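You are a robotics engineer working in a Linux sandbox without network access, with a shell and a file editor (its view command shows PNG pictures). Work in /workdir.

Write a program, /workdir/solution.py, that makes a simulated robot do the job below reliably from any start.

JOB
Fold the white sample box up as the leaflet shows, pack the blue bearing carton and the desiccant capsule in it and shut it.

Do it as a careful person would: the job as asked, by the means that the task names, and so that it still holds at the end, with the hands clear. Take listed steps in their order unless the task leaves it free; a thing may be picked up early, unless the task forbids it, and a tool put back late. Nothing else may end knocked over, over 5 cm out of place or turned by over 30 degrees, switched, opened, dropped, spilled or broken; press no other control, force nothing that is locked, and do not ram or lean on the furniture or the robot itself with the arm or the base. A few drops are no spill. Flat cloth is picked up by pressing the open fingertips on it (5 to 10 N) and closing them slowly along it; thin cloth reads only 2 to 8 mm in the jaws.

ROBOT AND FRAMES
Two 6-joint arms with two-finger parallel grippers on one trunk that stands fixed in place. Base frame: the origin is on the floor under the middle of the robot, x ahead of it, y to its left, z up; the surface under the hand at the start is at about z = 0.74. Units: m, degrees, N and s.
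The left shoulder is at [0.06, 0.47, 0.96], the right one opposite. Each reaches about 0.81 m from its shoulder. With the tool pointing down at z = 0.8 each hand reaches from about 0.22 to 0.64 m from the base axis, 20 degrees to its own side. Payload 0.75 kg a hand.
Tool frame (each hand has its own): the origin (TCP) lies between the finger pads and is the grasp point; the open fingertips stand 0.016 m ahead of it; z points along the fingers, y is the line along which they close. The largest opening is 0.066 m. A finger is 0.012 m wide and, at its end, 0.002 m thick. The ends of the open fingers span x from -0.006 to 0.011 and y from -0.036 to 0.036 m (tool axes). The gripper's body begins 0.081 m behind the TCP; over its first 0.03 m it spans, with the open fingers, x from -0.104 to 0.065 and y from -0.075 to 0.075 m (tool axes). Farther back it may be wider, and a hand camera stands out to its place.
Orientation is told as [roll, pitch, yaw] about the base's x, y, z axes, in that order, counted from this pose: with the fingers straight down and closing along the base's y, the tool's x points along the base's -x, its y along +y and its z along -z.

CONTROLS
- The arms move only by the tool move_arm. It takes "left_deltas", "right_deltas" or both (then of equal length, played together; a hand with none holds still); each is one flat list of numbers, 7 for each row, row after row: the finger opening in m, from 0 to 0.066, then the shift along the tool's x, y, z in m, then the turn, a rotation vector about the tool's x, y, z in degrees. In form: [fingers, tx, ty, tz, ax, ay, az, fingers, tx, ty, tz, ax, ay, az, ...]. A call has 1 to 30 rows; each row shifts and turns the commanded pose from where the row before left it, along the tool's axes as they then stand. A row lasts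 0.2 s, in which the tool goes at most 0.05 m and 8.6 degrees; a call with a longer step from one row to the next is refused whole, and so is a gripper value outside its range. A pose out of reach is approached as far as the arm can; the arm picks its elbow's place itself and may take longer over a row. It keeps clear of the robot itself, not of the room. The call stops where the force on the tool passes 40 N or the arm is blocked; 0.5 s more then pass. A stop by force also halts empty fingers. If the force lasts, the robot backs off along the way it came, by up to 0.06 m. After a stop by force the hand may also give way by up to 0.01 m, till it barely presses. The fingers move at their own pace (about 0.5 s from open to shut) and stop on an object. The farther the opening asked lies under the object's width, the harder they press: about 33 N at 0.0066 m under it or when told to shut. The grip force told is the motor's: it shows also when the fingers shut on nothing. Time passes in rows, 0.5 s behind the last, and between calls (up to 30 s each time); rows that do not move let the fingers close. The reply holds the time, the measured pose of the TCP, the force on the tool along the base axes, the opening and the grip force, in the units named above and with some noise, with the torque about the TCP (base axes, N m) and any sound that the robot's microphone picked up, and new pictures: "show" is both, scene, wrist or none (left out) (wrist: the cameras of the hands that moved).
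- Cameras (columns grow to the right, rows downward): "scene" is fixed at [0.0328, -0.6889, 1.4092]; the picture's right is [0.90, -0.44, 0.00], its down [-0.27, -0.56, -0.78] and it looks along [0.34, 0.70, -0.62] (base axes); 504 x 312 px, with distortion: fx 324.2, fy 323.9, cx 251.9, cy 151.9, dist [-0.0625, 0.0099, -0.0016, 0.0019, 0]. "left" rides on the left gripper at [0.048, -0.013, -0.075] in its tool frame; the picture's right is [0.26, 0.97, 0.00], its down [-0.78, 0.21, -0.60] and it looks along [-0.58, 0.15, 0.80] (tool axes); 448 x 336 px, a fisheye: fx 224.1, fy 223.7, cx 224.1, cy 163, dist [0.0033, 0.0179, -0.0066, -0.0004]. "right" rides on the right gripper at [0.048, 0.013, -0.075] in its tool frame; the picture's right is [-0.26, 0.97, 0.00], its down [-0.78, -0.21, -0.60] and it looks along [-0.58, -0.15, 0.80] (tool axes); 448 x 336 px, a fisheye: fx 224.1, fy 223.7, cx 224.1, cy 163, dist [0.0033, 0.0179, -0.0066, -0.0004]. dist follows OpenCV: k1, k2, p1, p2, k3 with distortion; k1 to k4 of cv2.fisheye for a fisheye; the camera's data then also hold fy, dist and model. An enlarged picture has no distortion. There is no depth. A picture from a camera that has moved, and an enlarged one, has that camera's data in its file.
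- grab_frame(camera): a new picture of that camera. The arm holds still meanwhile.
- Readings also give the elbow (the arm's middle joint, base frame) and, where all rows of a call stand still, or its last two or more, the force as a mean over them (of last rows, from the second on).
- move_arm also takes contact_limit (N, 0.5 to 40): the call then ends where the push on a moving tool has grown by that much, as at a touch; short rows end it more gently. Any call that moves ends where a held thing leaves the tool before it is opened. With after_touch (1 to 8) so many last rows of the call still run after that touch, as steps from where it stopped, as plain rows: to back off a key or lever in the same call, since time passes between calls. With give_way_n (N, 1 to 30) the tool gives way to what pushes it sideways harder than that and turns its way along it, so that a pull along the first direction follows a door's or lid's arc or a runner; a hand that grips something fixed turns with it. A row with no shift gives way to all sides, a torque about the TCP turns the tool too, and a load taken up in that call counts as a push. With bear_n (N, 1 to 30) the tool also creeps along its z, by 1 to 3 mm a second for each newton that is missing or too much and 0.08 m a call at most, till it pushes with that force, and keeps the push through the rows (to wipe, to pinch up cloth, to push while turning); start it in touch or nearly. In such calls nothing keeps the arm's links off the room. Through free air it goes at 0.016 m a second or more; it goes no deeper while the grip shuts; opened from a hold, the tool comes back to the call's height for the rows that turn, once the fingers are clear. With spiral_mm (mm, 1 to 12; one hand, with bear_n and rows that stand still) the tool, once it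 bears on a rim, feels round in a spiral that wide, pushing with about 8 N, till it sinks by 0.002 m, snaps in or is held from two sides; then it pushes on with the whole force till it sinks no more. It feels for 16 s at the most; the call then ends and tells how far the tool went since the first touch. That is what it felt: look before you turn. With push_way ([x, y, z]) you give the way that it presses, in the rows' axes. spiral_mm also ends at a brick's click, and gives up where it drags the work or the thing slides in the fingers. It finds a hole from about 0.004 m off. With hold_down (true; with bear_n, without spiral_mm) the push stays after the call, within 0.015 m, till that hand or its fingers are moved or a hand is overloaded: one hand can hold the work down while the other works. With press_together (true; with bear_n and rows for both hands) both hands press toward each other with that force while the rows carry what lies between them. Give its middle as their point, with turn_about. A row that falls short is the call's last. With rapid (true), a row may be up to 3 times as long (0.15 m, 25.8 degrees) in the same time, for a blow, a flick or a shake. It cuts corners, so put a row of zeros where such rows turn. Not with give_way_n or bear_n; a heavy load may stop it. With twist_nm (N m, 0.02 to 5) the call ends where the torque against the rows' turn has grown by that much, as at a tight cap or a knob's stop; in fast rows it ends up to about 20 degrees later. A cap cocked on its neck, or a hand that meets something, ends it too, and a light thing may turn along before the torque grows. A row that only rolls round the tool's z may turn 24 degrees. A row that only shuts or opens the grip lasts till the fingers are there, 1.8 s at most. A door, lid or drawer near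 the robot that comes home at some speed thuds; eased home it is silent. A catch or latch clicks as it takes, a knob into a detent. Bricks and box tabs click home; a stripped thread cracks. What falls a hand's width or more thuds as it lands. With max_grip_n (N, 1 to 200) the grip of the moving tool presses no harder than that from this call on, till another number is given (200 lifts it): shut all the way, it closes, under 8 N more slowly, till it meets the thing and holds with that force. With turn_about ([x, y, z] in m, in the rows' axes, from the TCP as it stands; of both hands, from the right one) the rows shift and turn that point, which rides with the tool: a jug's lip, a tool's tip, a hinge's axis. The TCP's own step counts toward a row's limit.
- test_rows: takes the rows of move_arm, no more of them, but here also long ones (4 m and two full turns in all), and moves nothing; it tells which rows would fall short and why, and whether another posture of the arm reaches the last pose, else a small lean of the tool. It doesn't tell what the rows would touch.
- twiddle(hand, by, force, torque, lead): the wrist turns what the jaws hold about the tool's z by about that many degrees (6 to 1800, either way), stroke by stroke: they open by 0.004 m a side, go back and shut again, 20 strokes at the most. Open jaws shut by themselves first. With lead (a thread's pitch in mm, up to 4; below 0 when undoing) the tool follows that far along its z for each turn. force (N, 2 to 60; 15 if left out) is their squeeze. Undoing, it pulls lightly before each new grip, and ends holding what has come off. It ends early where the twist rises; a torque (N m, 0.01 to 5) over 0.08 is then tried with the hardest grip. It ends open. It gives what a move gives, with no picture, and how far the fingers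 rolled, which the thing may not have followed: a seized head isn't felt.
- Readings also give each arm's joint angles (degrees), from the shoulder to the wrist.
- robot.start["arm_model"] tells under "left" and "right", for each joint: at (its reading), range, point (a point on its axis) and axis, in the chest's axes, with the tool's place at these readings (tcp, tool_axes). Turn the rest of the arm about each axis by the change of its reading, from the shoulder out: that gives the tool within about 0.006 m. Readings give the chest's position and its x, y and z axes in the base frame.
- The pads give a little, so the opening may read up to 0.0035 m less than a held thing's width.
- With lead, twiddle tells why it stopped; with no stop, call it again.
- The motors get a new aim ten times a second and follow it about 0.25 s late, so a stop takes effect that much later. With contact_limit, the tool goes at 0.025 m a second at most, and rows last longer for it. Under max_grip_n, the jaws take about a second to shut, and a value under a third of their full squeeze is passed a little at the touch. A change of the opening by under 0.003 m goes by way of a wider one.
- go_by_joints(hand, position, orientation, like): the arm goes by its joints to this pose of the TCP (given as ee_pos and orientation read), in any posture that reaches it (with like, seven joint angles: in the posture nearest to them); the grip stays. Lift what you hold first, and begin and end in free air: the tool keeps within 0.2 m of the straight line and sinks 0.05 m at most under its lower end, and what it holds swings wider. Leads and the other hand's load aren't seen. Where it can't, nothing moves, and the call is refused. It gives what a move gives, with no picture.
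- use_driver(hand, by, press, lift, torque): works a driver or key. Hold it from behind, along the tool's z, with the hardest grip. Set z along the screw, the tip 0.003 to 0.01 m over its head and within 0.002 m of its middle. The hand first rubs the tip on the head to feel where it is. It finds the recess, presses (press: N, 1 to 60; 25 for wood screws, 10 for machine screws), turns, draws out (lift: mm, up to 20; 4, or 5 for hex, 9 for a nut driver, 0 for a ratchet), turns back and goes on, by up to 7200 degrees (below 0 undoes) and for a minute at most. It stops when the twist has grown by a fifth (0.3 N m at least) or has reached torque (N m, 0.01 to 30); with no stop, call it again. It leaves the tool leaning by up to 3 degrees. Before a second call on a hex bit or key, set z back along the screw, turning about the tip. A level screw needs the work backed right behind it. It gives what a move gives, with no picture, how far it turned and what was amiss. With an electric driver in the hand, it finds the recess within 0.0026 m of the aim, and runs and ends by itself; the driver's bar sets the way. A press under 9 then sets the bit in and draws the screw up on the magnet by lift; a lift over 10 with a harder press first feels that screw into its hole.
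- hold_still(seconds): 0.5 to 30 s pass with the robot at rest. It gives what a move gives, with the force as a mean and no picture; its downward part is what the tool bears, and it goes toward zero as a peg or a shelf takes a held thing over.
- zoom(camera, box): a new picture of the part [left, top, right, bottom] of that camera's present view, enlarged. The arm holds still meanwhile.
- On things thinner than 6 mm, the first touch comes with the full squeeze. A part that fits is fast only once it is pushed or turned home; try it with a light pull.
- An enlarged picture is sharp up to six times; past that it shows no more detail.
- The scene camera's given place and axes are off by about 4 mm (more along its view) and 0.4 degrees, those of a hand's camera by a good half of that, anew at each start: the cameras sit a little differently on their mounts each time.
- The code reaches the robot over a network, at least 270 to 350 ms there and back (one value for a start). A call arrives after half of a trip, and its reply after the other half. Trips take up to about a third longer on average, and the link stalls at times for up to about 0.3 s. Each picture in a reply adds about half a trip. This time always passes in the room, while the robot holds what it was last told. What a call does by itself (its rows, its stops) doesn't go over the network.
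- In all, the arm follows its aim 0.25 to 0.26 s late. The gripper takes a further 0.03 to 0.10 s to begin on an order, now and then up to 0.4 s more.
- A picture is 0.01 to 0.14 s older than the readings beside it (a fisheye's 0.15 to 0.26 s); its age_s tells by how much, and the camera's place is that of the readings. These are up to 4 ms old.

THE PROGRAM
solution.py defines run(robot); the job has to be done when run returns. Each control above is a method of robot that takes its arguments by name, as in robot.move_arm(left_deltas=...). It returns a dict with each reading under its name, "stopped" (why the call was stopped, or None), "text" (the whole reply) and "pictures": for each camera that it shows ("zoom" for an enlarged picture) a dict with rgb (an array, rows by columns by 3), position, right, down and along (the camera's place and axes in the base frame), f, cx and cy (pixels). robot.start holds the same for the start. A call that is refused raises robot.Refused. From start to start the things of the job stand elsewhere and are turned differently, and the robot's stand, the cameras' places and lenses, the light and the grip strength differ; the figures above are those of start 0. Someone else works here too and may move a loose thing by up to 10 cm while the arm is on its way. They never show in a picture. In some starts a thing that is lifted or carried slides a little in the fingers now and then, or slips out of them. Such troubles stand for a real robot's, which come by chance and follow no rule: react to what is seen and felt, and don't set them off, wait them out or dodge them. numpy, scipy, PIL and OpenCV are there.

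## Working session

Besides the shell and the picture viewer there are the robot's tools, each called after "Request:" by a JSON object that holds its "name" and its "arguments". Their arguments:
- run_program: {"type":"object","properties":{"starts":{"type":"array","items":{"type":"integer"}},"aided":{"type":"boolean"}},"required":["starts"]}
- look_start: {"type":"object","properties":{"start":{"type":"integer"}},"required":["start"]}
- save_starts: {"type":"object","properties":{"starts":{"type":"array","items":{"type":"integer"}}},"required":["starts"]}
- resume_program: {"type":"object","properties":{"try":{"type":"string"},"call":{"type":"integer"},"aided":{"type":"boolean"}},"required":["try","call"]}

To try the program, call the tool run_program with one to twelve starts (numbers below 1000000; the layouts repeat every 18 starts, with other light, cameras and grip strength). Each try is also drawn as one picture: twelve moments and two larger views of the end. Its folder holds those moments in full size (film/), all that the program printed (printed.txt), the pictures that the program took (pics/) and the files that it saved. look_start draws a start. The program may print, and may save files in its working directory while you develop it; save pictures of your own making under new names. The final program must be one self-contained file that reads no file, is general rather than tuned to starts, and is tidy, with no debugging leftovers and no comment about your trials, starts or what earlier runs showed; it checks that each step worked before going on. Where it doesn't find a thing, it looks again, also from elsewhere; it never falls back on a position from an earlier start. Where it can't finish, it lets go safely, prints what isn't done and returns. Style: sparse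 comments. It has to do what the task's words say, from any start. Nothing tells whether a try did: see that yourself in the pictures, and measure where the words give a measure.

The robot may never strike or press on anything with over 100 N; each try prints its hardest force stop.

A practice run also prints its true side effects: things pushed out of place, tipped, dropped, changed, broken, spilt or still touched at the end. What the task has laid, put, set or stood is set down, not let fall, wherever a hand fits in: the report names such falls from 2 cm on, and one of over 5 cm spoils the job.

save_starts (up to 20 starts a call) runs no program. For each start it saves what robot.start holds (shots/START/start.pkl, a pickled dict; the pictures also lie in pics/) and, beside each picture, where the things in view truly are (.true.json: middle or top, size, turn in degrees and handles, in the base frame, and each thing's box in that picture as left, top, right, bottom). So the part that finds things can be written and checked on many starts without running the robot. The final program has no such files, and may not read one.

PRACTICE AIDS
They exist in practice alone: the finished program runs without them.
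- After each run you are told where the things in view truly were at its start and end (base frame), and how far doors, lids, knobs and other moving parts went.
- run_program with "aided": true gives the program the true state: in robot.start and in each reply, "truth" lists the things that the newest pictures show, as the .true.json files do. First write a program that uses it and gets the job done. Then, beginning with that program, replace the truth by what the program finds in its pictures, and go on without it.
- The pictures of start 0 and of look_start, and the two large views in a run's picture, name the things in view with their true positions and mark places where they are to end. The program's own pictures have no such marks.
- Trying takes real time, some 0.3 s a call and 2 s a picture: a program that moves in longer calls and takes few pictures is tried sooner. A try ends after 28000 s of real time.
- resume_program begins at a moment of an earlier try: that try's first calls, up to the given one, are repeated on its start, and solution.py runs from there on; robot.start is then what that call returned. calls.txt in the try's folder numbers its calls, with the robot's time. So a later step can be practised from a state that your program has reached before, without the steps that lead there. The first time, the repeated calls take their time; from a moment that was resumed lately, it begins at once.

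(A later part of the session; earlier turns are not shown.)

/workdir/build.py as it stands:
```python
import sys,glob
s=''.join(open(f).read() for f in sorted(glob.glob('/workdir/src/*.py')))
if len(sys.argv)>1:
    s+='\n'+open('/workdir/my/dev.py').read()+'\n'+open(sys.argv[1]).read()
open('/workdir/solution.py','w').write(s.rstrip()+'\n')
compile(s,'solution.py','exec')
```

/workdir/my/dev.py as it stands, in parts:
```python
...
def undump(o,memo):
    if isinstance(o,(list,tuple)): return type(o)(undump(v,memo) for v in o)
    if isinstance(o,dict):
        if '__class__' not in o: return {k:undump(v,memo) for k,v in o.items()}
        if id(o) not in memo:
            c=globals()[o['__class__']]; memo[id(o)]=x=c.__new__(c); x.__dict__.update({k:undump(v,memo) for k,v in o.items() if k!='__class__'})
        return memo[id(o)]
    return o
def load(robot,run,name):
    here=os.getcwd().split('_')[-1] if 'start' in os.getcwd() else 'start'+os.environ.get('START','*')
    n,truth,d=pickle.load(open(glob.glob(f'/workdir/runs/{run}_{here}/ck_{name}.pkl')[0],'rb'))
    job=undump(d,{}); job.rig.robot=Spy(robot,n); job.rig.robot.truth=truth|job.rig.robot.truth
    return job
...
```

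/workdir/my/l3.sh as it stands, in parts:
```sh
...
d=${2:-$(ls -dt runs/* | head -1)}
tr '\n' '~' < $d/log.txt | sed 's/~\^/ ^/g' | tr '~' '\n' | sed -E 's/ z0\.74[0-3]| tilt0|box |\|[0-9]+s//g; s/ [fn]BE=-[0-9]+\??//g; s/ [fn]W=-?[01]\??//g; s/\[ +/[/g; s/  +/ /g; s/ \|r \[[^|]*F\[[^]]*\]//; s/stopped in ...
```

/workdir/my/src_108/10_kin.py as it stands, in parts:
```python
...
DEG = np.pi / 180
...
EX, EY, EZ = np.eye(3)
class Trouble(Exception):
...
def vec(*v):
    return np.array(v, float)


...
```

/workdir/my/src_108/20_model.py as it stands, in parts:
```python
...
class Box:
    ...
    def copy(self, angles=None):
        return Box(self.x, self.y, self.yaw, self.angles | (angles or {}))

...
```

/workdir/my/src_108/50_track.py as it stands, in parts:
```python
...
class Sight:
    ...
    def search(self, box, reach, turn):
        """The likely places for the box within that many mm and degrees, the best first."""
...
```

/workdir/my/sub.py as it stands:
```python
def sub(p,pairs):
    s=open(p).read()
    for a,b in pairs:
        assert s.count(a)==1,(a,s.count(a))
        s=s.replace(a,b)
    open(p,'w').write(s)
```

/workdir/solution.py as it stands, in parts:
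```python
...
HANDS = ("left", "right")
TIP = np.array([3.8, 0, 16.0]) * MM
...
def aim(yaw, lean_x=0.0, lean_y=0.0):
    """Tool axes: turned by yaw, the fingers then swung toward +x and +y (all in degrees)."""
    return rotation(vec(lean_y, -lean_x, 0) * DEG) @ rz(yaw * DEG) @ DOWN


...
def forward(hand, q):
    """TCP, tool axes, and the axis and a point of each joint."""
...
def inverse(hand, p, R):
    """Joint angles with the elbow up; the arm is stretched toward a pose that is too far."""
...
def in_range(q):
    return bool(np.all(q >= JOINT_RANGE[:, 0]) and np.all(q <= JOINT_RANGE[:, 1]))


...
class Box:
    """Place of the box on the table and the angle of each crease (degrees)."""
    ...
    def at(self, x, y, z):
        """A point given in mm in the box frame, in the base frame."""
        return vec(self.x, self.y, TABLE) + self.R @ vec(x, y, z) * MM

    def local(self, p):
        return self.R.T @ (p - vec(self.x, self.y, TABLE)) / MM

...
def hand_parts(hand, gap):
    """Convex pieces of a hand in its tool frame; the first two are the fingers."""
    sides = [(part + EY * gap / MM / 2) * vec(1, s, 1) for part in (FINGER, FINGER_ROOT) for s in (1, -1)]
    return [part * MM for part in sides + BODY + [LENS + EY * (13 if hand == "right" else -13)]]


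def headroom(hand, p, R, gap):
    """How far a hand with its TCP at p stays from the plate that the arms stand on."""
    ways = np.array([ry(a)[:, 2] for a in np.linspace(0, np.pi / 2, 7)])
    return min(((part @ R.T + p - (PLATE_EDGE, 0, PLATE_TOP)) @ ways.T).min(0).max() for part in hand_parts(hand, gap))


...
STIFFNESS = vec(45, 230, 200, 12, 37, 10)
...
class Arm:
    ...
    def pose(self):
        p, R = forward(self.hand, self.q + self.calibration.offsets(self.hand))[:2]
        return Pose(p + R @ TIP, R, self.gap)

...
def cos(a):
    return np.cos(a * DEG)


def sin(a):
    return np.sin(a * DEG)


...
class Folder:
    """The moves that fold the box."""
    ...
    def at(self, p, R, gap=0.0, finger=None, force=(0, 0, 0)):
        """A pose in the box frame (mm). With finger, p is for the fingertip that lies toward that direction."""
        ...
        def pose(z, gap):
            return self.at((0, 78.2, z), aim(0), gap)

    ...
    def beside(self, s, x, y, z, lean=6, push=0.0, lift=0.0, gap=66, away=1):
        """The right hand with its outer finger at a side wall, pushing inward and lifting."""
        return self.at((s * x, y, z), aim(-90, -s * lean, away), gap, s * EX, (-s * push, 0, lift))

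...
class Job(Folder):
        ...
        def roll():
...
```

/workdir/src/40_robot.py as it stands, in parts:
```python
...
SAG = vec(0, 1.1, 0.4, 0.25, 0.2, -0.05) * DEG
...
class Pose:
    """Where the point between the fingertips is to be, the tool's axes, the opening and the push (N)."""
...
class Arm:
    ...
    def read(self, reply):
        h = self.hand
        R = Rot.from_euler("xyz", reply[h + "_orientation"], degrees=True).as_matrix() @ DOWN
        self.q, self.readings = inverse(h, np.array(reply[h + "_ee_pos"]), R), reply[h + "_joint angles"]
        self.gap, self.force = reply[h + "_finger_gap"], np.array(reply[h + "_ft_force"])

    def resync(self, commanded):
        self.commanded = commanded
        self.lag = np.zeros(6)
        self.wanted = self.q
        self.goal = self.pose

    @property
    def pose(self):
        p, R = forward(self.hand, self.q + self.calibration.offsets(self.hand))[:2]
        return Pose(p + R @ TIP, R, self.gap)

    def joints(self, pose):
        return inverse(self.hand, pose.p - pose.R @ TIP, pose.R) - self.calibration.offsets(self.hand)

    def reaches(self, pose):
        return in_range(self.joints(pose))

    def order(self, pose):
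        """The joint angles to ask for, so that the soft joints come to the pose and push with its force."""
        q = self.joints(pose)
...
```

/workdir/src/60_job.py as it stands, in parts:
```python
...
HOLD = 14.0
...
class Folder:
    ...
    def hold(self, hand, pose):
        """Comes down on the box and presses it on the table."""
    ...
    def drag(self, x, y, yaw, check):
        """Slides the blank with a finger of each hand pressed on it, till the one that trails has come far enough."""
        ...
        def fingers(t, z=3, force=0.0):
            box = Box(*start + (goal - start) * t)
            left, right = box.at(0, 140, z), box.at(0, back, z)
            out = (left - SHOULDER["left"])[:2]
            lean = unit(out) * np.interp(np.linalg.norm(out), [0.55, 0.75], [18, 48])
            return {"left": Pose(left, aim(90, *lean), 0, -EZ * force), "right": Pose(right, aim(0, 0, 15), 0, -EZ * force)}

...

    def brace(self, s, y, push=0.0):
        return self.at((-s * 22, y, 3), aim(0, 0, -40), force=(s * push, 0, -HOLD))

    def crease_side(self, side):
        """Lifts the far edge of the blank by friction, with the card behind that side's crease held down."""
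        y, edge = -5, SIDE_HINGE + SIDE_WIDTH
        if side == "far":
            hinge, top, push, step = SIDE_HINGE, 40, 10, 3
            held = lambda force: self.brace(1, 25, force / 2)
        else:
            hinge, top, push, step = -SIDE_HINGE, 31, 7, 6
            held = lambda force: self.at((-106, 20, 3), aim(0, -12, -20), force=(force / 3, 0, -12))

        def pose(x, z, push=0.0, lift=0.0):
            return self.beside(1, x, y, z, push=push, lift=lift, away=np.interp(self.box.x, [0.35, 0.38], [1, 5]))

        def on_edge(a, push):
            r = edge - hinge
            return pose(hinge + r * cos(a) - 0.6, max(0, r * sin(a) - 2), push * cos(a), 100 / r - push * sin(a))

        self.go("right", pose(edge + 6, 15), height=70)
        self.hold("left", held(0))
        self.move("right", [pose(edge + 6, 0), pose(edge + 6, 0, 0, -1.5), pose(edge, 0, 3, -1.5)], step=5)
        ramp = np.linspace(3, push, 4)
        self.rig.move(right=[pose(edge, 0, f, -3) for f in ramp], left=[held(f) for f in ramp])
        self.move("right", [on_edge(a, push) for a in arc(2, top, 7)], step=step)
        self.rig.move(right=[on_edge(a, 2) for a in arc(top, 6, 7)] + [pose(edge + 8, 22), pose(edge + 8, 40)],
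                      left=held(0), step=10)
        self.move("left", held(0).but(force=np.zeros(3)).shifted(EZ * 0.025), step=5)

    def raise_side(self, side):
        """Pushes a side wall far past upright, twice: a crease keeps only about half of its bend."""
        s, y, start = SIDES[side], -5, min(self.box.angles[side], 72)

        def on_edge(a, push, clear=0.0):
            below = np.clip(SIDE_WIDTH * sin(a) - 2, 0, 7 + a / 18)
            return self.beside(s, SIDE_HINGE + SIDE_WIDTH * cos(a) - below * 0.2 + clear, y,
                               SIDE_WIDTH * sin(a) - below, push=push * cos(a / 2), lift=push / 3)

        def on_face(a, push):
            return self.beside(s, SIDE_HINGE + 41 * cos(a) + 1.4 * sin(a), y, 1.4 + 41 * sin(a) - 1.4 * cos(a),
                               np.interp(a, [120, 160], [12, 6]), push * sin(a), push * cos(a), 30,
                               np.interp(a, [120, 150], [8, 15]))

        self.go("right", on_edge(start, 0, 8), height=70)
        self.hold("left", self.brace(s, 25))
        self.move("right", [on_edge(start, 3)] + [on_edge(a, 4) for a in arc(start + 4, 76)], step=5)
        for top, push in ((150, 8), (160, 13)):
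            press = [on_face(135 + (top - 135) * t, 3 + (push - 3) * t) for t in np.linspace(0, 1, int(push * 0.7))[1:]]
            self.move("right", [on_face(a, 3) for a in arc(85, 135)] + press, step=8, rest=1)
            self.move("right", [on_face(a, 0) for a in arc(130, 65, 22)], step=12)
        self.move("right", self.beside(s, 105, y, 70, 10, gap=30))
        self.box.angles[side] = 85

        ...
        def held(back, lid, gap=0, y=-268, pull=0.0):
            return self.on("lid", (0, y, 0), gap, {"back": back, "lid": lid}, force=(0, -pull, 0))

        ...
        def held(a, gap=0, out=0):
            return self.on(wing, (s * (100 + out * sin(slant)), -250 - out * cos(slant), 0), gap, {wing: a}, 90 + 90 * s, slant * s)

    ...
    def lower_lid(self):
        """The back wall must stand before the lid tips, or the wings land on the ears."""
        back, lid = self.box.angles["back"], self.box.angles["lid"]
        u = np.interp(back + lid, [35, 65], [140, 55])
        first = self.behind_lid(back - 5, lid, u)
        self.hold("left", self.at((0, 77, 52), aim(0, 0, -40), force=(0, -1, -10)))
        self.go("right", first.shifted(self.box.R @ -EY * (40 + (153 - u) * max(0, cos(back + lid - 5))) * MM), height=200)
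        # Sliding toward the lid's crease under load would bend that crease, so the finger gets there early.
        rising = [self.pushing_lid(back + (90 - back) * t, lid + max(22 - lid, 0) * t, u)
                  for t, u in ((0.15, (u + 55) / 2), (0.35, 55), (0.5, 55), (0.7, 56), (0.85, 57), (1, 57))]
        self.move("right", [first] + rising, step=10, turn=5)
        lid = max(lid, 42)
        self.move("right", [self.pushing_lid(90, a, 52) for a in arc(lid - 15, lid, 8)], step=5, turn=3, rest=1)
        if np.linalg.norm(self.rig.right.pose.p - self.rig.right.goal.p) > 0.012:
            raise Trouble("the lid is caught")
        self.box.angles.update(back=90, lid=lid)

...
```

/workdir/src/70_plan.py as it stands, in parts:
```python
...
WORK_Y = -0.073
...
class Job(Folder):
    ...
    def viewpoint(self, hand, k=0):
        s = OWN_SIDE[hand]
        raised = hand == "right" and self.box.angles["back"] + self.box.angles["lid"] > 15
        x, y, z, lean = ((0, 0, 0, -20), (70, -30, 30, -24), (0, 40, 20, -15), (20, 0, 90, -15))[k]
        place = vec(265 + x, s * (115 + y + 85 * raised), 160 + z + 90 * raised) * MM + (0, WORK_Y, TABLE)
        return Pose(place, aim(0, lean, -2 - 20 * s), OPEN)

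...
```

```bash
cd /workdir; grep -h "slide>drag" runs/1[01]*/log.txt | grep -c .; grep -h "slide>drag" runs/1[01]*/log.txt | python3 -c "
import sys,re
import numpy as np
v=[]
for l in sys.stdin:
    m=re.findall(r'F\[\s*(-?\d+)\s+(-?\d+)\s+(-?\d+)\]',l)
    if len(m)==2:
        a,b=[np.array(list(map(int,x))) for x in m]
        v.append((np.linalg.norm(a),np.linalg.norm(b),*b))
v=np.array(v); print(np.percentile(v[:,0],[50,80,90,97,100]),np.percentile(v[:,1],[50,80,90,97,100]))
print(v[np.argsort(-v[:,1])[:15]].round())
"; cat src/35_hand.py; sed -n 1,111p src/10_kin.py | grep -n -A12 "def aim"
```

```text
709
[13.07669683 19.62141687 25.06376539 27.65863337 33.3166625 ] [14.07124728 22.78593778 27.22495293 30.09983389 33.98529094]
[[ 27.  34. -19. -13.  25.]
 [ 26.  33. -17. -14.  25.]
 [ 27.  33. -17. -13.  25.]
 [ 29.  33. -17. -14.  24.]
 [ 25.  32. -16. -13.  25.]
 [ 30.  32. -17. -13.  24.]
 [ 30.  32. -16. -12.  25.]
 [ 27.  32. -17. -12.  24.]
 [ 25.  32. -17. -12.  24.]
 [ 26.  31. -16. -14.  23.]
 [ 26.  31. -16. -12.  24.]
 [ 28.  31. -16. -12.  24.]
 [ 26.  31. -16. -12.  24.]
 [  9.  31. -14. -14.  24.]
 [ 28.  31. -16. -13.  23.]]
# ---------------------------------------------------------------- the shape of the arms

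def block(x0, x1, y0, y1, z0, z1):
    return np.array([(x, y, z) for x in (x0, x1) for y in (y0, y1) for z in (z0, z1)], float)


FINGER = np.array([(x, y, z) for z, xs, ys in ((16, (-1, 8.8), (0, 2.5)), (-41, (-24, 24), (4, 25)),
                                               (-51, (-25, 25), (4.5, 25.5))) for x in xs for y in ys])
FINGER_ROOT = block(-20, 20, 5, 25.5, -81, -51)
BODY = [np.r_[block(-20, 20, -76, 76, -104, -76), block(-34, 34, -20, 20, -104, -98)],
        block(-24, 24, -22, 22, -160, -104),
        block(-24, 24, -32, 32, -225, -160),
        np.r_[block(-107, -100, -22, 22, -122, -95), block(-70, -62, -22, 22, -138, -113)],
        block(-70, -24, -12, 12, -138, -122)]
LENS = block(38, 64, -13, 13, -92, -66)


def hand_parts(hand, gap):
    """Convex pieces of a hand in its tool frame; the first two are the fingers."""
    sides = [(part + EY * gap / MM / 2) * vec(1, s, 1) for part in (FINGER, FINGER_ROOT) for s in (1, -1)]
    return [part * MM for part in sides + BODY + [LENS + EY * (13 if hand == "right" else -13)]]


def headroom(hand, p, R, gap):
    """How far a hand with its TCP at p stays from the plate that the arms stand on."""
    ways = np.array([ry(a)[:, 2] for a in np.linspace(0, np.pi / 2, 7)])
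    return min(((part @ R.T + p - (PLATE_EDGE, 0, PLATE_TOP)) @ ways.T).min(0).max() for part in hand_parts(hand, gap))


def arm_parts(hand, q, gap):
    p, R, axes, points = forward(hand, q)
    parts = [part @ R.T + p for part in hand_parts(hand, gap)]
    for a, b in ((points[2], points[3]), (points[1], points[2])):
        along = unit(b - a)
        frame = np.array([along, axes[1], np.cross(along, axes[1])])
        parts.append(block(-0.03, np.linalg.norm(b - a) + 0.02, -0.04, 0.04, -0.035, 0.035) @ frame + a)
    return parts


68:def aim(yaw, lean_x=0.0, lean_y=0.0):
69-    """Tool axes: turned by yaw, the fingers then swung toward +x and +y (all in degrees)."""
70-    return rotation(vec(lean_y, -lean_x, 0) * DEG) @ rz(yaw * DEG) @ DOWN
71-
72-
73-# ---------------------------------------------------------------- arm kinematics
74-
75-UPPER, FORE, WRIST = np.hypot(0.06, 0.3), 0.3, 0.2
76-UPPER_BEND = np.arctan2(0.06, 0.3)
77-LINK_TO_TOOL = np.array([[0, 0, 1.0], [0, 1, 0], [-1, 0, 0]])
78-SHOULDER = {"left": vec(0.06, 0.47, 0.96), "right": vec(0.06, -0.47, 0.96)}
79-JOINT_RANGE = np.array([[-170, 170], [-100, 66], [17, 174], [-170, 170], [6, 122], [-170, 170]]) * DEG
80-
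```

```bash
cd /workdir; cat my/mock.py; cat my/sub.py; grep -h "crease_side\|hold \[" runs/106_start2021/log.txt | cut -c1-260 | sed -n 1,30p
```

```text
# kinematic dry run with clearances: python3 my/mock.py START
import sys,pickle,json,runpy,os,inspect,numpy as np,mujoco,cv2
from scipy.spatial.transform import Rotation as Rot
from scipy.spatial import ConvexHull
os.makedirs('/tmp/mock',exist_ok=True); os.chdir('/tmp/mock')
G=runpy.run_path('/workdir/solution.py'); G=G['run'].__globals__; G['MOCK']=True
G['SAG'][:]=0; s=int(sys.argv[1]); os.environ['START']=str(s); H=G['HANDS']; blk=G['block']; LIM=float(os.environ.get('LIM',12))
parts={}; LX=float(os.environ.get('LX',.52))
for h in H:
    for n,p in zip('f+ f- root+ root- rail motor wrist bracket strut lens'.split(),G['hand_parts'](h,0)): parts[h[0]+':'+n]=p
    parts[h[0]+':fore']=blk(-.03,.32,-.04,.04,-.035,.035)
for n in G['NAMES']: o=G['PANELS'][n][3]; parts['b:'+n]=np.r_[np.c_[o,0*o[:,0]-.0014],np.c_[o,0*o[:,0]+.0014]]
parts['w:plate']=blk(-.1,.18,-.7,.7,.80,.833); parts['w:table']=blk(.17,1,-.8,.8,.6,.74)
parts['w:leaflet']=np.array([(x,y,z) for y in(-.4,.15) for x,z in((LX,.74),(LX+.193,.74),(LX+.13,1.005))])
xml='<mujoco><asset>'+''.join(f'<mesh name="{n}" vertex="{" ".join(map(str,p.ravel()))}"/>' for n,p in parts.items())+'</asset><worldbody>'+''.join(f'<body mocap="true"><geom type="mesh" mesh="{n}"/></body>' for n in parts)+'</worldbody></mujoco>'
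M=mujoco.MjModel.from_xml_string(xml); D=mujoco.MjData(M); N=list(parts); ID={n:i for i,n in enumerate(N)}; PL={n:(np.eye(3),np.zeros(3)) for n in N}
def put(n,R,p): PL[n]=(R,p); D.mocap_pos[ID[n]]=p; D.mocap_quat[ID[n]]=np.roll(Rot.from_matrix(R).as_quat(),1)
def place(job,gaps):
    for h in H:
        q=job.rig.arms[h].q+job.rig.calibration.offsets(h); p,R,ax,pt=G['forward'](h,q)
        for n in N:
            if n[0]==h[0] and n[2:]!='fore': put(n,R,p+R[:,1]*gaps[h]/2*{'+':1,'-':-1}.get(n[-1],0))
        a=G['unit'](pt[3]-pt[2]); put(h[0]+':fore',np.array([a,ax[1],np.cross(a,ax[1])]).T,pt[2])
    if job.box:
        for n,(R,t) in job.box.frames().items(): put('b:'+n,R,t)
    mujoco.mj_kinematics(M,D)
def pairs(hs):
    L=[n for n in N if n[0]=='l']; R=[n for n in N if n[0]=='r']; B=[n for n in N if n[0]=='b']; A=[n for n in L+R if n[0] in [h[0] for h in hs]]; body=[n for n in A if n[2:] not in('f+','f-')]
    return {'hands':[(a,b) for a in L for b in R],'plate':[(a,'w:plate') for a in A],'leaflet':[(a,'w:leaflet') for a in A],'table':[(a,'w:table') for a in body],'box':[(a,b) for a in body for b in B]}
def dist(a,b):
    i,j=ID[a],ID[b]
    if np.linalg.norm(D.geom_xpos[i]-D.geom_xpos[j])>M.geom_rbound[i]+M.geom_rbound[j]+.03: return 30
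    d=mujoco.mj_geomDistance(M,D,i,j,.03,None)*1000
    return 30 if d==0 else d
PICS=[]
def draw(job,label):
    ims=[]; c=job.box.at(0,-30,70)
    for az,el in ((180,8),(125,35)):
        d=G['rz'](np.radians(az-180))@np.array([np.cos(np.radians(el)),0,-np.sin(np.radians(el))]); r=G['unit'](np.cross(d,[0,0,1])); V=np.array([r,np.cross(d,r),d]); F=[]
        for n in N:
            if n[0]=='w' or n[2:]=='fore': continue
            R,p=PL[n]; P=(parts[n]@R.T+p-c)@V.T; hl=ConvexHull(P)
            for t,e in zip(hl.simplices,hl.equations):
                if e[2]<0: F.append((P[t,2].mean()+.2*(n=='b:floor'),P[t,:2],np.array({'l':(200,120,60),'r':(60,120,200),'b':(235,235,235)}[n[0]])*(.45+.55*abs(e[:3]@[.3,.6,.74]))))
        im=np.full((260,400,3),255,np.uint8)
        for _,P,col in sorted(F,key=lambda f:-f[0]): cv2.fillConvexPoly(im,np.rint((P*800+(200,160))*8).astype(np.int32),col.tolist(),cv2.LINE_AA,3)
        cv2.putText(im,label,(3,14),0,.5,(0,0,255),1); ims.append(im)
    PICS.append(np.hstack(ims))
def caller():
    return '<'.join(f'{f.function}:{f.lineno}' for f in inspect.stack(0)[2:] if f.filename.endswith('solution.py') and f.function not in('move','play','_mv','g','run','experiment','<lambda>','achieve','bend','whole'))
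class Mock:
    class Refused(Exception): pass
    def __init__(m):
        m.start=pickle.load(open(f'/workdir/shots/{s}/start.pkl','rb'))
        m.truth=list({t['name']:t for c in ['scene','left','right'] for t in json.load(open(f'/workdir/shots/{s}/pics/000_{c}.true.json'))['things']}.values())
        m.start['truth']=m.truth; m.r={k:v for k,v in m.start.items() if k!='pictures'}; m.r['stopped']=None; m.r['text']=''
        m.P={h:(np.array(m.r[h+'_ee_pos']),Rot.from_euler('xyz',m.r[h+'_orientation'],degrees=True).as_matrix()@G['DOWN']) for h in H}
    def set(m,h,p,R):
        m.P[h]=p,R; m.r[h+'_ee_pos']=p; m.r[h+'_orientation']=Rot.from_matrix(R@G['DOWN']).as_euler('xyz',degrees=True)
    def go_by_joints(m,hand,position,orientation,like):
        m.set(hand,np.array(position),Rot.from_euler('xyz',orientation,degrees=True).as_matrix()@G['DOWN']); return m.r
    def move_arm(m,**k):
        hs=[h for h in H if h+'_deltas' in k]; rows={h:np.reshape(k[h+'_deltas'],(-1,7)) for h in hs}; job=G['JOB']; best={}; PP=pairs(hs); jump=0; lim=99
        for i in range(len(rows[hs[0]])):
            for h in hs:
                p,R=m.P[h]; row=rows[h][i]; m.set(h,p+R@row[1:4],R@G['rotation'](np.radians(row[4:]))); m.r[h+'_finger_gap']=row[0]
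                a=job.rig.arms[h]; q0=a.q; a.read(m.r); jump=max(jump,np.abs(a.q-q0).max()); J=G['JOINT_RANGE']; mg=np.degrees(np.minimum(a.q-J[:,0],J[:,1]-a.q))
                if mg.min()<best.get('joint',(LIM*.7,))[0]: best['joint']=(mg.min(),h,f'q{mg.argmin()+1}')
            place(job,{h:m.r[h+'_finger_gap'] for h in H})
            for key,pp in PP.items():
                d=min((dist(a,b),a,b) for a,b in pp)
                if d[0]<best.get(key,(LIM,))[0]: best[key]=d
        if jump>.3: best['jump']=(np.degrees(jump),'','')
        if os.environ.get('NOBOX'): best.pop('box',0)
        if best.get('jump',(99,))[0]<24: best.pop('jump')
        if best: print('  !',caller(),' '.join(f'{k}={v[0]:.0f}({v[1]} {v[2]})' for k,v in best.items()))
        m.r['clock']+=len(rows[hs[0]])*.2+.85
        return dict(m.r)
    def hold_still(m,seconds): return dict(m.r)
    def grab_frame(m,camera): return {'pictures':{camera:m.start['pictures'][camera]}}
    def zoom(m,camera,box): return {'pictures':{'zoom':m.start['pictures'][camera]}}
m=Mock()
G['Job'].sight=lambda *a:True
G['unhidden']=lambda v:None
G['sheet']=lambda *a:None
for k in('PLAY','SAG'): G[k]=np.zeros(6)
G['STIFFNESS']=np.full(6,1e9)
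if 'load' in G:
    ld=G['load']
    def load(robot,*a):
        tr=m.start.pop('truth'); m.r.pop('truth'); job=ld(robot,*a)
        for h,arm in job.rig.arms.items():
            arm.sag=np.zeros(6); arm.lag=np.zeros(6); arm.commanded=G['forward'](h,arm.wanted)[:2]; m.set(h,*arm.commanded); m.r[h+'_finger_gap']=arm.goal.gap; arm.read(m.r)
        return job
    G['load']=load
G['Arm'].learn=lambda s:None
G['Folder'].note=lambda job,label,*a,**k:draw(job,label) if os.environ.get('DRAW') and any(label.startswith(w) for w in os.environ['DRAW'].split(',')) else None
def achieve(job,what,done,act,check,*a,**k):
    if done() : return
    act()
    if what.startswith('crease'): job.box.angles[what.split()[2]]=14
    if what.startswith('lift the front'): job.box.angles.update(top=10,inner=15)
    if what.startswith('lift the lid'): job.box.angles.update(lid=14)
    if what.startswith('raise the back'): job.box.angles.update(back=27,lid=14)
    if what.startswith('move the') or what.startswith('pack'): G['MOCK_ITEMS'].update(job.items)
    check()
G['Job'].achieve=achieve
G['Job'].check_hold=lambda *a:None
G['run'](m)
print('clock',round(m.r['clock']))
if PICS:
    PICS=PICS[-12:]; PICS+=[PICS[0]*0+255]*(len(PICS)%2); cv2.imwrite('/workdir/my/mock.png',np.vstack([np.hstack(PICS[k:k+2]) for k in range(0,len(PICS),2)]))
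def sub(p,pairs):
    s=open(p).read()
    for a,b in pairs:
        assert s.count(a)==1,(a,s.count(a))
        s=s.replace(a,b)
    open(p,'w').write(s)
crease_side>go [131|271s] box 0.349 -0.069 z0.742 -2.9 tilt0  |l [-64 335 201] e[-3 -1 1] g66 F[ 6 -6 -1] |r*[97 -6 15] e[-1 -1 -4] g66 F[1 0 4] 
crease_side>hold [133|278s] box 0.349 -0.069 z0.742 -2.9 tilt0  |l*[-106  19  4] e[-0 -1 1] g0 F[-4 4 23] |r [97 -6 13] e[-1 -1 -6] g66 F[-3 -3 3] 
sides_up>crease_side [134|280s] box 0.349 -0.069 z0.742 -2.9 tilt0  |l [-106  19  4] e[-0 -1 1] g0 F[-3 3 22] |r*[94 -5 4] e[1 0 1] g66 F[19 12 0] 
sides_up>crease_side [135|281s] box 0.348 -0.070 z0.742 -2.9 tilt0  |l*[-107  19  4] e[-1 -1 1] g0 F[-3 -5 24] |r*[93 -6 5] e[ 0 -1 2] g66 F[11 -5 0] 
sides_up>crease_side [136|286s] box 0.338 -0.071 z0.777 -3.9 tilt27 F=3 B=8 L=3 far=9 near=27 nW=2 |l [-108  19  4] e[-2 -1 1] g0 F[-4 -4 23] |r*[ 65 -10 105] e[ 2 -5 -1] g66 F[24 10 3] 
sides_up>crease_side [137|291s] box 0.347 -0.072 z0.745 -4.0 tilt3 near=3 nW=1 |l*[-108  19  4] e[-2 -1 1] g0 F[-4 1 21] |r*[101 -5 37] e[ 1 -0 -6] g66 F[ 8 9 -6] 
sides_up>crease_side [138|292s] box 0.346 -0.064 z0.741 -4.5 tilt0 near=7 nW=1 |l*[-109  26  21] e[-3 6 -7] g0 F[ 1 -1 -7] |r [101 -6 38] e[ 1 -0 -6] g66 F[ 7 9 -6] 
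crease_side>go [144|309s] box 0.346 -0.064 z0.741 -4.5 tilt0 near=7 nW=1? |l [-88 100 160] e[-3 1 -0] g66 F[ 5 -6 -3] |r*[95 -7 14] e[-3 -2 -5] g66 F[2 1 4] 
crease_side>hold [146|314s] box 0.346 -0.064 z0.741 -4.5 tilt0 near=7 nW=1? |l*[-20 25  2] e[ 2 -0 -1] g0 F[-2 1 19] |r [94 -7 12] e[-4 -2 -6] g66 F[-0 -0 4] 
sides_up>crease_side [147|316s] box 0.346 -0.064 z0.741 -4.5 tilt0 near=7 nW=1? |l [-20 25  2] e[ 2 -0 -1] g0 F[-1 1 19] |r*[94 -6 7] e[ 2 -1 3] g66 F[17 10 2] 
sides_up>crease_side [148|318s] box 0.346 -0.064 z0.741 -4.5 tilt0 near=7 nW=1? |l*[-20 25  2] e[ 2 0 -1] g0 F[-8 -0 20] |r*[58 15 10] e[-34 20  7] g66 F[ 5 -4 9] 
sides_up>crease_side [149|322s] box 0.347 -0.064 z0.741 -4.5 tilt0 near=7 nW=1? |l [-19 25  2] e[ 3 0 -1] g0 F[-7 -2 20] |r*[32 10 17] e[-49 15 -15] g66 F[14 16 -7] 
sides_up>crease_side [150|325s] box 0.346 -0.063 z0.741 -4.5 tilt0 near=7 nW=1? |l*[-20 26  2] e[ 2 1 -1] g0 F[-3 2 18] |r*[100 -8 38] e[-1 -3 -6] g66 F[ 2 2 -7] 
sides_up>crease_side [151|327s] box 0.342 -0.056 z0.742 -4.0 tilt0 near=7 nW=1? |l*[-25 29 22] e[-3 4 -6] g0 F[ 2 -3 -8] |r [100 -7 39] e[-1 -2 -5] g66 F[ 3 4 -7] 
crease_side>go [168|368s] box 0.349 -0.072 z0.742 -2.9 tilt0 near=7 nW=1 |l [-83 107 162] e[ 2 -2 2] g66 F[-4 4 0] |r*[97 -8 12] e[-2 -3 -7] g66 F[-3 -2 4] 
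crease_side>hold [170|373s] box 0.349 -0.072 z0.741 -2.9 tilt0 near=7 nW=1 |l*[-22 25  2] e[ 0 -0 -1] g0 F[ 2 -2 22] |r [96 -8 11] e[-2 -3 -7] g66 F[-3 -3 4] 
sides_up>crease_side [171|375s] box 0.349 -0.072 z0.741 -2.9 tilt0 near=7 nW=1 |l [-22 25  2] e[ 0 -0 -1] g0 F[ 0 -1 24] |r*[95 -5 4] e[ 3 -0 0] g66 F[21 14 -2] 
sides_up>crease_side [172|377s] box 0.347 -0.072 z0.741 -4.0 tilt0 near=7 nW=1 |l*[-23 25  2] e[-1 -0 -1] g0 F[-10  2 24] |r*[93 -7 6] e[ 1 -2 2] g66 F[34 10 -1] 
sides_up>crease_side [173|380s] box 0.344 -0.074 z0.741 -5.8 tilt0 far=33 near=7 nW=1 |l [-26 23  2] e[-4 -2 -1] g0 F[-10  2 23] |r*[ 82 -12 32] e[ 2 -7 -0] g66 F[27 9 -0] 
sides_up>crease_side [174|384s] box 0.344 -0.074 z0.741 -5.8 tilt0 far=9 near=7 nW=1 |l*[-25 23  3] e[-3 -2 -0] g0 F[-1 -3 18] |r*[99 -7 36] e[-1 -1 -8] g66 F[ 1 3 -7] 
sides_up>crease_side [175|386s] box 0.341 -0.066 z0.742 -5.7 tilt0 far=9 near=7 nW=1 |l*[-26 29 20] e[-4 4 -8] g0 F[ 4 -7 -9] |r [100 -6 37] e[-1 -1 -7] g66 F[ 5 4 -7] 
raise_side>hold [196|436s] box 0.343 -0.073 z0.741 0.0 tilt0 far=9 near=7 nW=1 |l*[-22 24  2] e[ 0 -1 -1] g0 F[ 0 -1 17] |r [97 -7 4] e[-1 -2 -2] g65 F[-8 -9 10] 
raise_side>hold [223|503s] box 0.379 -0.075 z0.741 0.6 tilt0 far=84 fFE=-23 fBE=-23 near=7 nW=1 |l*[23 25 2] e[ 1 0 -1] g0 F[-4 3 21] |r [-99 -6  4] e[-0 -1 -2] g66 F[-2 -1 9] 
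hold_floor>hold [250|568s] box 0.348 -0.072 z0.741 -0.5 tilt0 far=84 fFE=-23 fBE=-23 near=85 nFE=-35 nBE=-35 nW=1 |l [-79 113 161] e[ 1 -1 1] g66 F[-4 4 1] |r*[ 2 -46  3] e[ 2 -1 -0] g0 F[-3 -2 21] 
hold_floor>hold [325|776s] box 0.357 -0.076 z0.741 0.0 tilt0 F=89 T=86 I=93 far=89 fFE=90? fBE=-23 near=89 nFE=90 nBE=-35 nW=1 |l*[-1 20 4] e[-1 -0 1] g66 F[-1 -1 18] |r [ -91 -113 167] e[-1 1 7] g66 F[ 6 5 -2] 
lower_lid>hold [421|1055s] box 0.357 -0.078 z0.741 -1.1 tilt0 F=89 T=87 I=92 B=22 L=12 Fl=51 far=89 fFE=90? fBE=88 fW=92? near=89 nFE=90 nBE=86 nW=88 |l*[-2 77 51] e[-2 -0 -1] g0 F[-2 3 17] |r [ -87 -199 247] e[-1 -1 -3] g66 F[-1 -0 0] 
```

```bash
cd /workdir; python3 build.py; cat > my/t41.py <<'E'
import runpy,numpy as np,mujoco
from scipy.spatial.transform import Rotation as Rot
G=runpy.run_path('/workdir/solution.py'); G=G['run'].__globals__; globals().update(G)
H=HANDS; parts={}
for h in H:
    for n,p in zip('f+ f- root+ root- rail motor wrist bracket strut lens'.split(),hand_parts(h,0)): parts[h[0]+':'+n]=p
xml='<mujoco><asset>'+''.join(f'<mesh name="{n}" vertex="{" ".join(map(str,p.ravel()))}"/>' for n,p in parts.items())+'</asset><worldbody>'+''.join(f'<body mocap="true"><geom type="mesh" mesh="{n}"/></body>' for n in parts)+'</worldbody></mujoco>'
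M=mujoco.MjModel.from_xml_string(xml); D=mujoco.MjData(M); N=list(parts); ID={n:i for i,n in enumerate(N)}
def put(h,q,gap):
    p,R=forward(h,q)[:2]
    for n in N:
        if n[0]==h[0]: D.mocap_pos[ID[n]]=p+R[:,1]*gap/2*{'+':1,'-':-1}.get(n[-1],0); D.mocap_quat[ID[n]]=np.roll(Rot.from_matrix(R).as_quat(),1)
def clear():
    mujoco.mj_kinematics(M,D)
    return min((round((mujoco.mj_geomDistance(M,D,ID[a],ID[b],.06,None) or .06)*1000),a,b) for a in N if a[0]=='l' for b in N if b[0]=='r')
f=Folder.__new__(Folder); f.box=Box(.345,-.07,0)
def qs(h,pose,k):
    q=inverse(h,pose.p-pose.R@TIP,pose.R); _,_,axes,points=forward(h,q)
    return q+k*np.cross(axes,pose.p-points)@pose.force/STIFFNESS
edge=125.2;hinge=76.5
def on_edge(a,push,y=-5):
    r=edge-hinge
    return f.beside(1,hinge+r*cos(a)-.6,y,max(0,r*sin(a)-2),push=push*cos(a),lift=100/r-push*sin(a),away=1)
for bx,by,lean,lx,y in ((-22,25,-40,0,-5),(-22,35,-40,0,-5),(-22,45,-40,0,-5),(-22,25,-48,0,-5),(-22,35,-46,0,-5),(-22,25,-40,0,-15),(-22,35,-40,0,-15),(-22,25,-40,10,-5),(-22,35,-44,0,-12)):
    L=f.at((bx,by,3),aim(0,lx,lean)); ql=qs('left',L,0); put('left',ql,0); out=[]
    for k in (0,1):
      for a in (2,20,40):
        q=qs('right',on_edge(a,10,y),k); put('right',q,.066); p,R=forward('right',q)[:2]
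        out.append((tuple(f.box.local(p+R@TIP).round().astype(int).tolist()) if k and bx==-22 and by==25 and lean==-40 and y==-5 and not lx else '',*clear()))
    print(bx,by,lean,lx,y,in_range(ql),round(headroom('left',*forward('left',ql)[:2],0)*1000),' | '.join(' '.join(map(str,o)) for o in out))
E
python3 my/t41.py
```

```text
-22 25 -40 0 -5 True 83  29 l:bracket r:lens |  27 l:bracket r:lens |  23 l:rail r:rail | (30, 33, 4) -20 l:rail r:rail | (30, 28, 14) -15 l:rail r:rail | (32, 19, 24) -6 l:rail r:root-
-22 35 -40 0 -5 True 83  37 l:rail r:rail |  34 l:rail r:rail |  31 l:rail r:rail |  -11 l:rail r:rail |  -6 l:rail r:rail |  4 l:rail r:root-
-22 45 -40 0 -5 True 83  45 l:rail r:rail |  42 l:rail r:rail |  40 l:rail r:rail |  -1 l:rail r:rail |  8 l:rail r:root- |  13 l:rail r:rail
-22 25 -48 0 -5 True 83  41 l:bracket r:lens |  39 l:rail r:rail |  37 l:rail r:rail |  -5 l:rail r:rail |  0 l:rail r:rail |  11 l:rail r:rail
-22 35 -46 0 -5 True 83  47 l:rail r:rail |  44 l:rail r:rail |  42 l:rail r:rail |  1 l:rail r:rail |  5 l:rail r:rail |  16 l:rail r:rail
-22 25 -40 0 -15 True 83  37 l:rail r:rail |  34 l:rail r:rail |  31 l:rail r:rail |  -9 l:rail r:rail |  -6 l:rail r:rail |  5 l:rail r:rail
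-22 35 -40 0 -15 True 83  45 l:rail r:rail |  42 l:rail r:rail |  40 l:rail r:rail |  0 l:rail r:rail |  3 l:rail r:rail |  14 l:rail r:rail
-22 25 -40 10 -5 True 65  48 l:bracket r:lens |  45 l:bracket r:lens |  37 l:rail r:rail |  -7 l:rail r:rail |  -9 l:rail r:rail |  -1 l:rail r:rail
-22 35 -44 0 -12 True 83  49 l:rail r:rail |  47 l:rail r:rail |  45 l:rail r:rail |  5 l:rail r:rail |  8 l:rail r:rail |  20 l:rail r:root-
```

```bash
cd /workdir; sed -i 's/^for bx,by,lean,lx,y in .*/for bx,by,lean,lx,y in ((-22,25,-40,0,-5),(-22,28,-42,10,-5),(-22,30,-42,8,-5),(-22,30,-43,5,-5),(-22,30,-43,0,-5),(-22,30,-42,14,-5),(-22,30,-42,10,-8),(-22,32,-43,6,-7)):/' my/t41.py; sed -i "s/round(headroom('left',\*forward('left',ql)\[:2\],0)\*1000),/round(headroom('left',*forward('left',ql)[:2],0)*1000),'low',round(min((pp@forward('left',ql)[1].T+forward('left',ql)[0])[:,2].min() for pp in hand_parts('left',0)[2:])*1000-740),/" my/t41.py; python3 my/t41.py; cat my/t33.py
```

```text
-22 25 -40 0 -5 True 83 low 25  29 l:bracket r:lens |  27 l:bracket r:lens |  23 l:rail r:rail | (30, 33, 4) -20 l:rail r:rail | (30, 28, 14) -15 l:rail r:rail | (32, 19, 24) -6 l:rail r:root-
-22 28 -42 10 -5 True 65 low 17  52 l:bracket r:lens |  48 l:rail r:rail |  41 l:rail r:rail |  -5 l:rail r:rail |  -5 l:rail r:rail |  5 l:rail r:rail
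-22 30 -42 8 -5 True 68 low 18  49 l:rail r:rail |  46 l:rail r:rail |  40 l:rail r:rail |  -6 l:rail r:rail |  -4 l:rail r:rail |  6 l:rail r:rail
-22 30 -43 5 -5 True 74 low 17  46 l:bracket r:lens |  42 l:rail r:rail |  37 l:rail r:rail |  -6 l:rail r:rail |  -4 l:rail r:rail |  6 l:rail r:root-
-22 30 -43 0 -5 True 83 low 18  38 l:bracket r:lens |  35 l:rail r:rail |  32 l:rail r:rail |  -10 l:rail r:rail |  -5 l:rail r:rail |  6 l:rail r:rail
-22 30 -42 14 -5 True 58 low 15  60 l:bracket r:bracket |  56 l:rail r:rail |  49 l:rail r:rail |  2 l:f- r:f- |  1 l:rail r:rail |  8 l:rail r:rail
-22 30 -42 10 -8 True 65 low 17  55 l:rail r:rail |  51 l:rail r:rail |  45 l:rail r:rail |  -2 l:rail r:rail |  0 l:rail r:rail |  9 l:rail r:rail
-22 32 -43 6 -7 True 72 low 17  50 l:rail r:rail |  46 l:rail r:rail |  41 l:rail r:rail |  -1 l:rail r:rail |  1 l:rail r:rail |  11 l:rail r:rail
# reach check of all moves under random offsets and box poses
import runpy,pickle,glob,numpy as np,os,sys,collections,inspect
G=runpy.run_path('/workdir/solution.py'); G=G['run'].__globals__; globals().update({k:v for k,v in G.items() if not k.startswith('__')})
rng=np.random.default_rng(1); n,t,d=pickle.load(open('/workdir/runs/107_start2016/ck_sides.pkl','rb'))
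bad=collections.defaultdict(list); turned=collections.defaultdict(float); cur=['']
own=Arm.off_stops
def off(s,p):
    r=own(s,p); turned[cur[0]]=max(turned[cur[0]],np.linalg.norm(rotvec(r.R@p.R.T))/DEG); return r
Arm.off_stops=off
def play(s,plan,carrying):
    for poses in plan:
        for h,p in poses.items():
            a=s.arms[h]; q=a.order(p); m=np.minimum(q-JOINT_RANGE[:,0],JOINT_RANGE[:,1]-q)/DEG
            if m.min()<0.2: raise Trouble(f'order {h} q{m.argmin()+1}')
            if np.abs(a.joints(p)-a.q).max()>60*DEG: raise Trouble(f'jump {h}')
            a.goal=p; a.q=a.joints(p); a.gap=max(p.gap,.005)
    s.clicks=2
    return len(plan)
Rig.play=play; Arm.learn=lambda s:None
rs=Arm.reaches; lastq=[None]
def reaches(s,p): lastq[0]=s.joints(p); return rs(s,p)
Arm.reaches=reaches
U=rng.uniform
S={'far':85,'near':85}; E={f'{s} {e} ear':-35 for s in('far','near') for e in('front','back')}; RO=S|dict(front=90,top=90,inner=90)
def lid(): return RO|dict(back=U(20,34),lid=U(3,15),flap=-5)
T=[('crease near',U(.343,.372),8,lambda j:j.crease_side('near'),dict),('crease far',None,8,lambda j:j.crease_side('far'),dict),
 ('raise far',.338,6,lambda j:j.raise_side('far'),lambda:dict(far=U(7,80))),('raise near',.372,6,lambda j:j.raise_side('near'),lambda:dict(near=U(7,80)))]
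T[0]=('crease near',None)+T[0][2:]
for s in SIDES:
    T+=[(f'{s} front ear',.345,6,lambda j,s=s:(j.hold_floor('right'),j.fold_ear('left',s,'front')),lambda:E|dict(far=U(76,88),near=U(76,88))),
        (f'{s} back ear',.353,6,lambda j,s=s:(j.hold_floor('left'),j.fold_ear('right',s,'back')),lambda:E|RO),
        (f'straighten {s}',.345,6,lambda j,s=s:j.straighten_side('left',s,35),lambda:dict(far=U(70,83),near=U(70,83))),
        (f'wing {s}',.353,6,lambda j,s=s:j.fold_wing(s),lid),(f'flatten {s}',.353,6,lambda j,s=s:j.flatten_wing(s),lambda s=s:lid()|{s+' wing':U(66,85)})]
T+=[('prise front',.345,6,lambda j:j.prise('front',11,60),dict),('raise front',.345,6,lambda j:j.raise_front(),dict),
 ('crease top',.345,6,lambda j:j.crease_top(),lambda:dict(front=U(35,50),top=U(5,25),inner=U(5,25))),
 ('roll',.345,6,lambda j:(j.roll_front(),j.pinch_front(),j.seat_tabs()),lambda:dict(front=U(25,50),top=50,inner=20)),
 ('pull',.345,20,lambda j:j.pull(.353,WORK_Y,0),lambda:RO),('drag',.36,20,lambda j:j.drag(U(.338,.372),WORK_Y,0,lambda:0),dict),
 ('prise back',.353,6,lambda j:j.prise('back',6,58),dict),('raise back',.353,6,lambda j:j.raise_back(),dict),('flap',.353,6,lambda j:j.fold_flap(),lid),
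 ('shut',.353,6,lambda j:(j.lower_lid(),j.tuck_flap(),j.press_lid()),lambda:lid()|dict(flap=52))]
N=int(sys.argv[1]); K=float(sys.argv[2])
T+=[("reshut",.353,6,lambda j:(j.lower_lid(),j.tuck_flap(),j.press_lid()),lambda:RO|dict(back=U(25,60),lid=U(20,58),flap=U(25,55)))]
for name,x,w,f,ang in T[-2:] if len(sys.argv)>3 else T:
    cur[0]=name
    for k in range(N):
        job=undump(d,{}); c=job.rig.calibration; c.x=c.x.copy()
        for o in(0,12): c.x[o:o+6]=rng.normal(size=6)*vec(.9,.35,.5,2.6,1.4,3)*DEG
        job.box=Box((x or U(.343,.372))+U(-1,1)*w*MM*K,WORK_Y+U(-1,1)*.016*K,U(-1,1)*4.5*DEG*K,ang())
        for h,a in job.rig.arms.items(): a.goal=job.viewpoint(h); a.q=a.joints(a.goal); a.sag=SAG.copy()
        try: f(job)
        except Trouble as e:
            q=lastq[0]; m=np.minimum(q-JOINT_RANGE[:,0],JOINT_RANGE[:,1]-q)/DEG
            b=job.box; bad[name].append(f'{str(e)[:9]} {str(e)[-2:] if "order" in str(e) else f"q{m.argmin()+1}"} ({b.x:.3f},{b.y:.3f},{b.yaw/DEG:.0f})')
    print(name,f'turn {turned[name]:.1f} bad {len(bad[name])}/{N}',bad[name][:4])
if len(sys.argv)>3:
    G['locate_item']=lambda n,v,a:a; Rig.view=lambda *a:None; Job.check_hold=lambda *a:None
    for name in PLACES:
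        print(name)
        for y in np.arange(-.04,.42,.04):
            row=''
            for x in np.arange(.2,.72,.03):
                job=undump(d,{}); job.box=Box(.353,WORK_Y,0,lid()); job.items={name:vec(x,y,U(-1,1))}
                for h,a in job.rig.arms.items(): a.goal=job.viewpoint(h); a.q=a.joints(a.goal); a.sag=SAG.copy()
                ln=job.grip_lean(name)
                try: job.carry(name,ln,[(.43,.19,27)],0,0); row+=f'{ln:3d}'
                except Trouble as e:
                    import traceback
                    q=lastq[0]; m=np.minimum(q-JOINT_RANGE[:,0],JOINT_RANGE[:,1]-q)/DEG; fr=[f.name for f in traceback.extract_tb(e.__traceback__)]
                    row+=' '+('g' if 'go' in fr else 'p' if 'pick' in fr else 's' if 'set_down' in fr else 'c')+(str(e)[-1] if 'order' in str(e) else 'j' if 'jump' in str(e) else chr(65+m.argmin()))
            print(f'{y:5.2f}',row)
```

```bash
cd /workdir; cp -r src my/src_110; python3 - <<'E'
import sys; sys.path.insert(0,'my')
from sub import sub
sub('src/60_job.py',[
('''    def brace(self, s, y, push=0.0):
        return self.at((-s * 22, y, 3), aim(0, 0, -40), force=(s * push, 0, -HOLD))

''',''),
("held = lambda force: self.brace(1, 25, force / 2)","held = lambda force: self.at((-22, 30, 3), aim(0, 10, -42), force=(force / 2, 0, -HOLD))"),
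('self.hold("left", self.brace(s, 25))','self.hold("left", self.at((-s * 22, 25, 3), aim(0, 0, -40), force=(0, 0, -HOLD)))'),
('''left=[held(f) for f in ramp])
''','''left=[held(f) for f in ramp])
        if self.rig.right.astray > 0.02:
            raise Trouble("the finger slips over the edge")
'''),
("np.linalg.norm(self.rig.right.pose.p - self.rig.right.goal.p) > 0.012","self.rig.right.astray > 0.012"),
("Pose(right, aim(0, 0, 15), 0, -EZ * force)","Pose(right, aim(0, 0, 6), 0, -EZ * force)"),
])
sub('src/40_robot.py',[('''    def joints(self, pose):
''','''    @property
    def astray(self):
        return np.linalg.norm(self.pose.p - self.goal.p)

    def joints(self, pose):
''')])
E
grep -n "brace" src/*.py my/dev.py my/e4.py; python3 build.py my/e4.py; python3 my/t33.py 40 1.5 | head -30; cat > my/t42.py <<'E'
exec(open('/workdir/my/t33.py').read().split("U=rng.uniform")[0])
U=rng.uniform
for lean in (15,6):
    own_aim=G['aim']
    G['aim']=lambda yaw,lx=0.,ly=0.,lean=lean,own_aim=own_aim: own_aim(yaw,lx,lean if (yaw,lx,ly)==(0,0,6) else ly)
    rng=np.random.default_rng(2); U=rng.uniform; badn=[]
    for k in range(150):
        job=undump(d,{}); c=job.rig.calibration; c.x=c.x.copy()
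        for o in(0,12): c.x[o:o+6]=rng.normal(size=6)*vec(.9,.35,.5,2.6,1.4,3)*DEG
        job.box=Box(U(.29,.5),U(-.32,.08),U(-40,35)*DEG,{})
        for h,a in job.rig.arms.items(): a.goal=job.viewpoint(h); a.q=a.joints(a.goal); a.sag=SAG.copy()
        b=(round(job.box.x,3),round(job.box.y,3),round(job.box.yaw/DEG))
        try: job.drag(.35,WORK_Y,0,lambda:0)
        except Trouble as e: badn.append((b,str(e)[:14]))
    G['aim']=own_aim
    print(lean,len(badn),[x for x in badn if 'right' in x[1]][:8], sum('left' in x[1] for x in badn))
E
python3 my/t42.py
```

```text
crease near turn 0.0 bad 0/40 []
crease far turn 3.0 bad 0/40 []
raise far turn 0.0 bad 0/40 []
raise near turn 7.5 bad 0/40 []
far front ear turn 0.0 bad 0/40 []
far back ear turn 0.0 bad 0/40 []
straighten far turn 0.0 bad 0/40 []
wing far turn 1.9 bad 0/40 []
flatten far turn 0.0 bad 0/40 []
near front ear turn 9.0 bad 0/40 []
near back ear turn 4.6 bad 0/40 []
straighten near turn 3.1 bad 0/40 []
wing near turn 0.0 bad 0/40 []
flatten near turn 0.0 bad 0/40 []
prise front turn 0.0 bad 0/40 []
raise front turn 0.0 bad 0/40 []
crease top turn 0.0 bad 1/40 ['order lef q2 (0.337,-0.076,3)']
roll turn 0.0 bad 0/40 []
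pull turn 0.0 bad 0/40 []
drag turn 0.0 bad 0/40 []
prise back turn 0.0 bad 0/40 []
raise back turn 0.0 bad 0/40 []
flap turn 0.0 bad 0/40 []
shut turn 0.0 bad 0/40 []
reshut turn 0.0 bad 0/40 []
15 16 [] 16
6 17 [((0.491, -0.025, 35), 'the right hand')] 16
```

```bash
cd /workdir; grep -l "has been moved" runs/*/printed.txt | head -20; grep -h "trying to" runs/1[01]*/printed.txt | sed -E 's/row [0-9]+//; s/\[.*\]//' | cut -c1-130 | sort | uniq -c | sort -rn | head -30; python3 - <<'E'
import json,glob
for s in range(18):
    T={t['name']:t for c in ['scene','left','right'] for t in json.load(open(f'/workdir/shots/{s}/pics/000_{c}.true.json'))['things']}
    k=[n for n in T if 'box' in n.lower()]
    t=T[k[0]]; print(s,k[0],{a:b for a,b in t.items() if a in('middle','top','turn')})
E
```

```text
      7 trying to fold the near back ear: the right hand fell short
      4 trying to pack the carton: the carton is not square in the fingers
      4 trying to fold the near front ear: the left hand cannot reach 
      3 trying to slide the box into place: stopped in  (right hand): the force on the tool passed its limit at 40 N (the readings are fro
      3 trying to shut the lid: stopped in  (right hand): the force on the tool passed its limit at 40 N (the readings are from after the 
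      3 trying to move the capsule aside: the left hand cannot reach 
      2 trying to shut the box: the left hand fell short
      2 trying to pack the carton: the carton is not where it was
      1 trying to shut the lid: stopped in  (right hand): the force on the tool passed its limit at 44 N (the readings are from after the 
      1 trying to shut the box: stopped in  (left hand): the force on the tool passed its limit at 40 N (the readings are from after the s
      1 trying to roll the front wall till its tabs click: the inner wall does not come home
      1 trying to pack the capsule: the capsule is not where it was
      1 trying to move the carton aside: the carton is not where it was
      1 trying to move the capsule aside: the capsule is not where it was
      1 trying to lift the lid's edge: stopped in  (left hand): the force on the tool passed its limit at 40 N (the readings are from afte
      1 trying to crease the far side: stopped in  (left hand): the force on the tool passed its limit at 40 N (the readings are from afte
0 white sample box {}
1 white sample box {}
2 white sample box {}
3 white sample box {}
4 white sample box {}
5 white sample box {}
6 white sample box {}
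7 white sample box {}
8 white sample box {}
9 white sample box {}
10 white sample box {}
11 white sample box {}
12 white sample box {}
13 white sample box {}
14 white sample box {}
15 white sample box {}
16 white sample box {}
17 white sample box {}
```

```bash
cd /workdir; for f in runs/1[01]*/log.txt runs/09[3-9]*/log.txt; do python3 - "$f" <<'E'
import sys,re,numpy as np
f=sys.argv[1]; prev=None; out=[]
for l in open(f):
    m=re.search(r'^(\S+) \[(\d+)\|.*box (-?[\d.]+) (-?[\d.]+) z[\d.]+ (-?[\d.]+)',l)
    if m:
        p=np.array([float(m[3]),float(m[4])])
        if prev is not None and np.linalg.norm(p-prev)>.025 and 'drag' not in m[1].split('>')[-1] and 'pull' not in m[1].split('>')[-1]: out.append((m[1],m[2],prev.tolist(),p.tolist()))
        prev=p
if out: print(f,out)
E
done
```

```text
runs/107_start2027/log.txt [('lid_folded>flatten_wing', '356', [0.36, -0.067], [0.336, -0.093])]
runs/094_start2/log.txt [('sides_up>crease_side', '124', [0.338, -0.076], [0.307, -0.073]), ('sides_up>crease_side', '210', [0.345, -0.078], [0.308, -0.071])]
```

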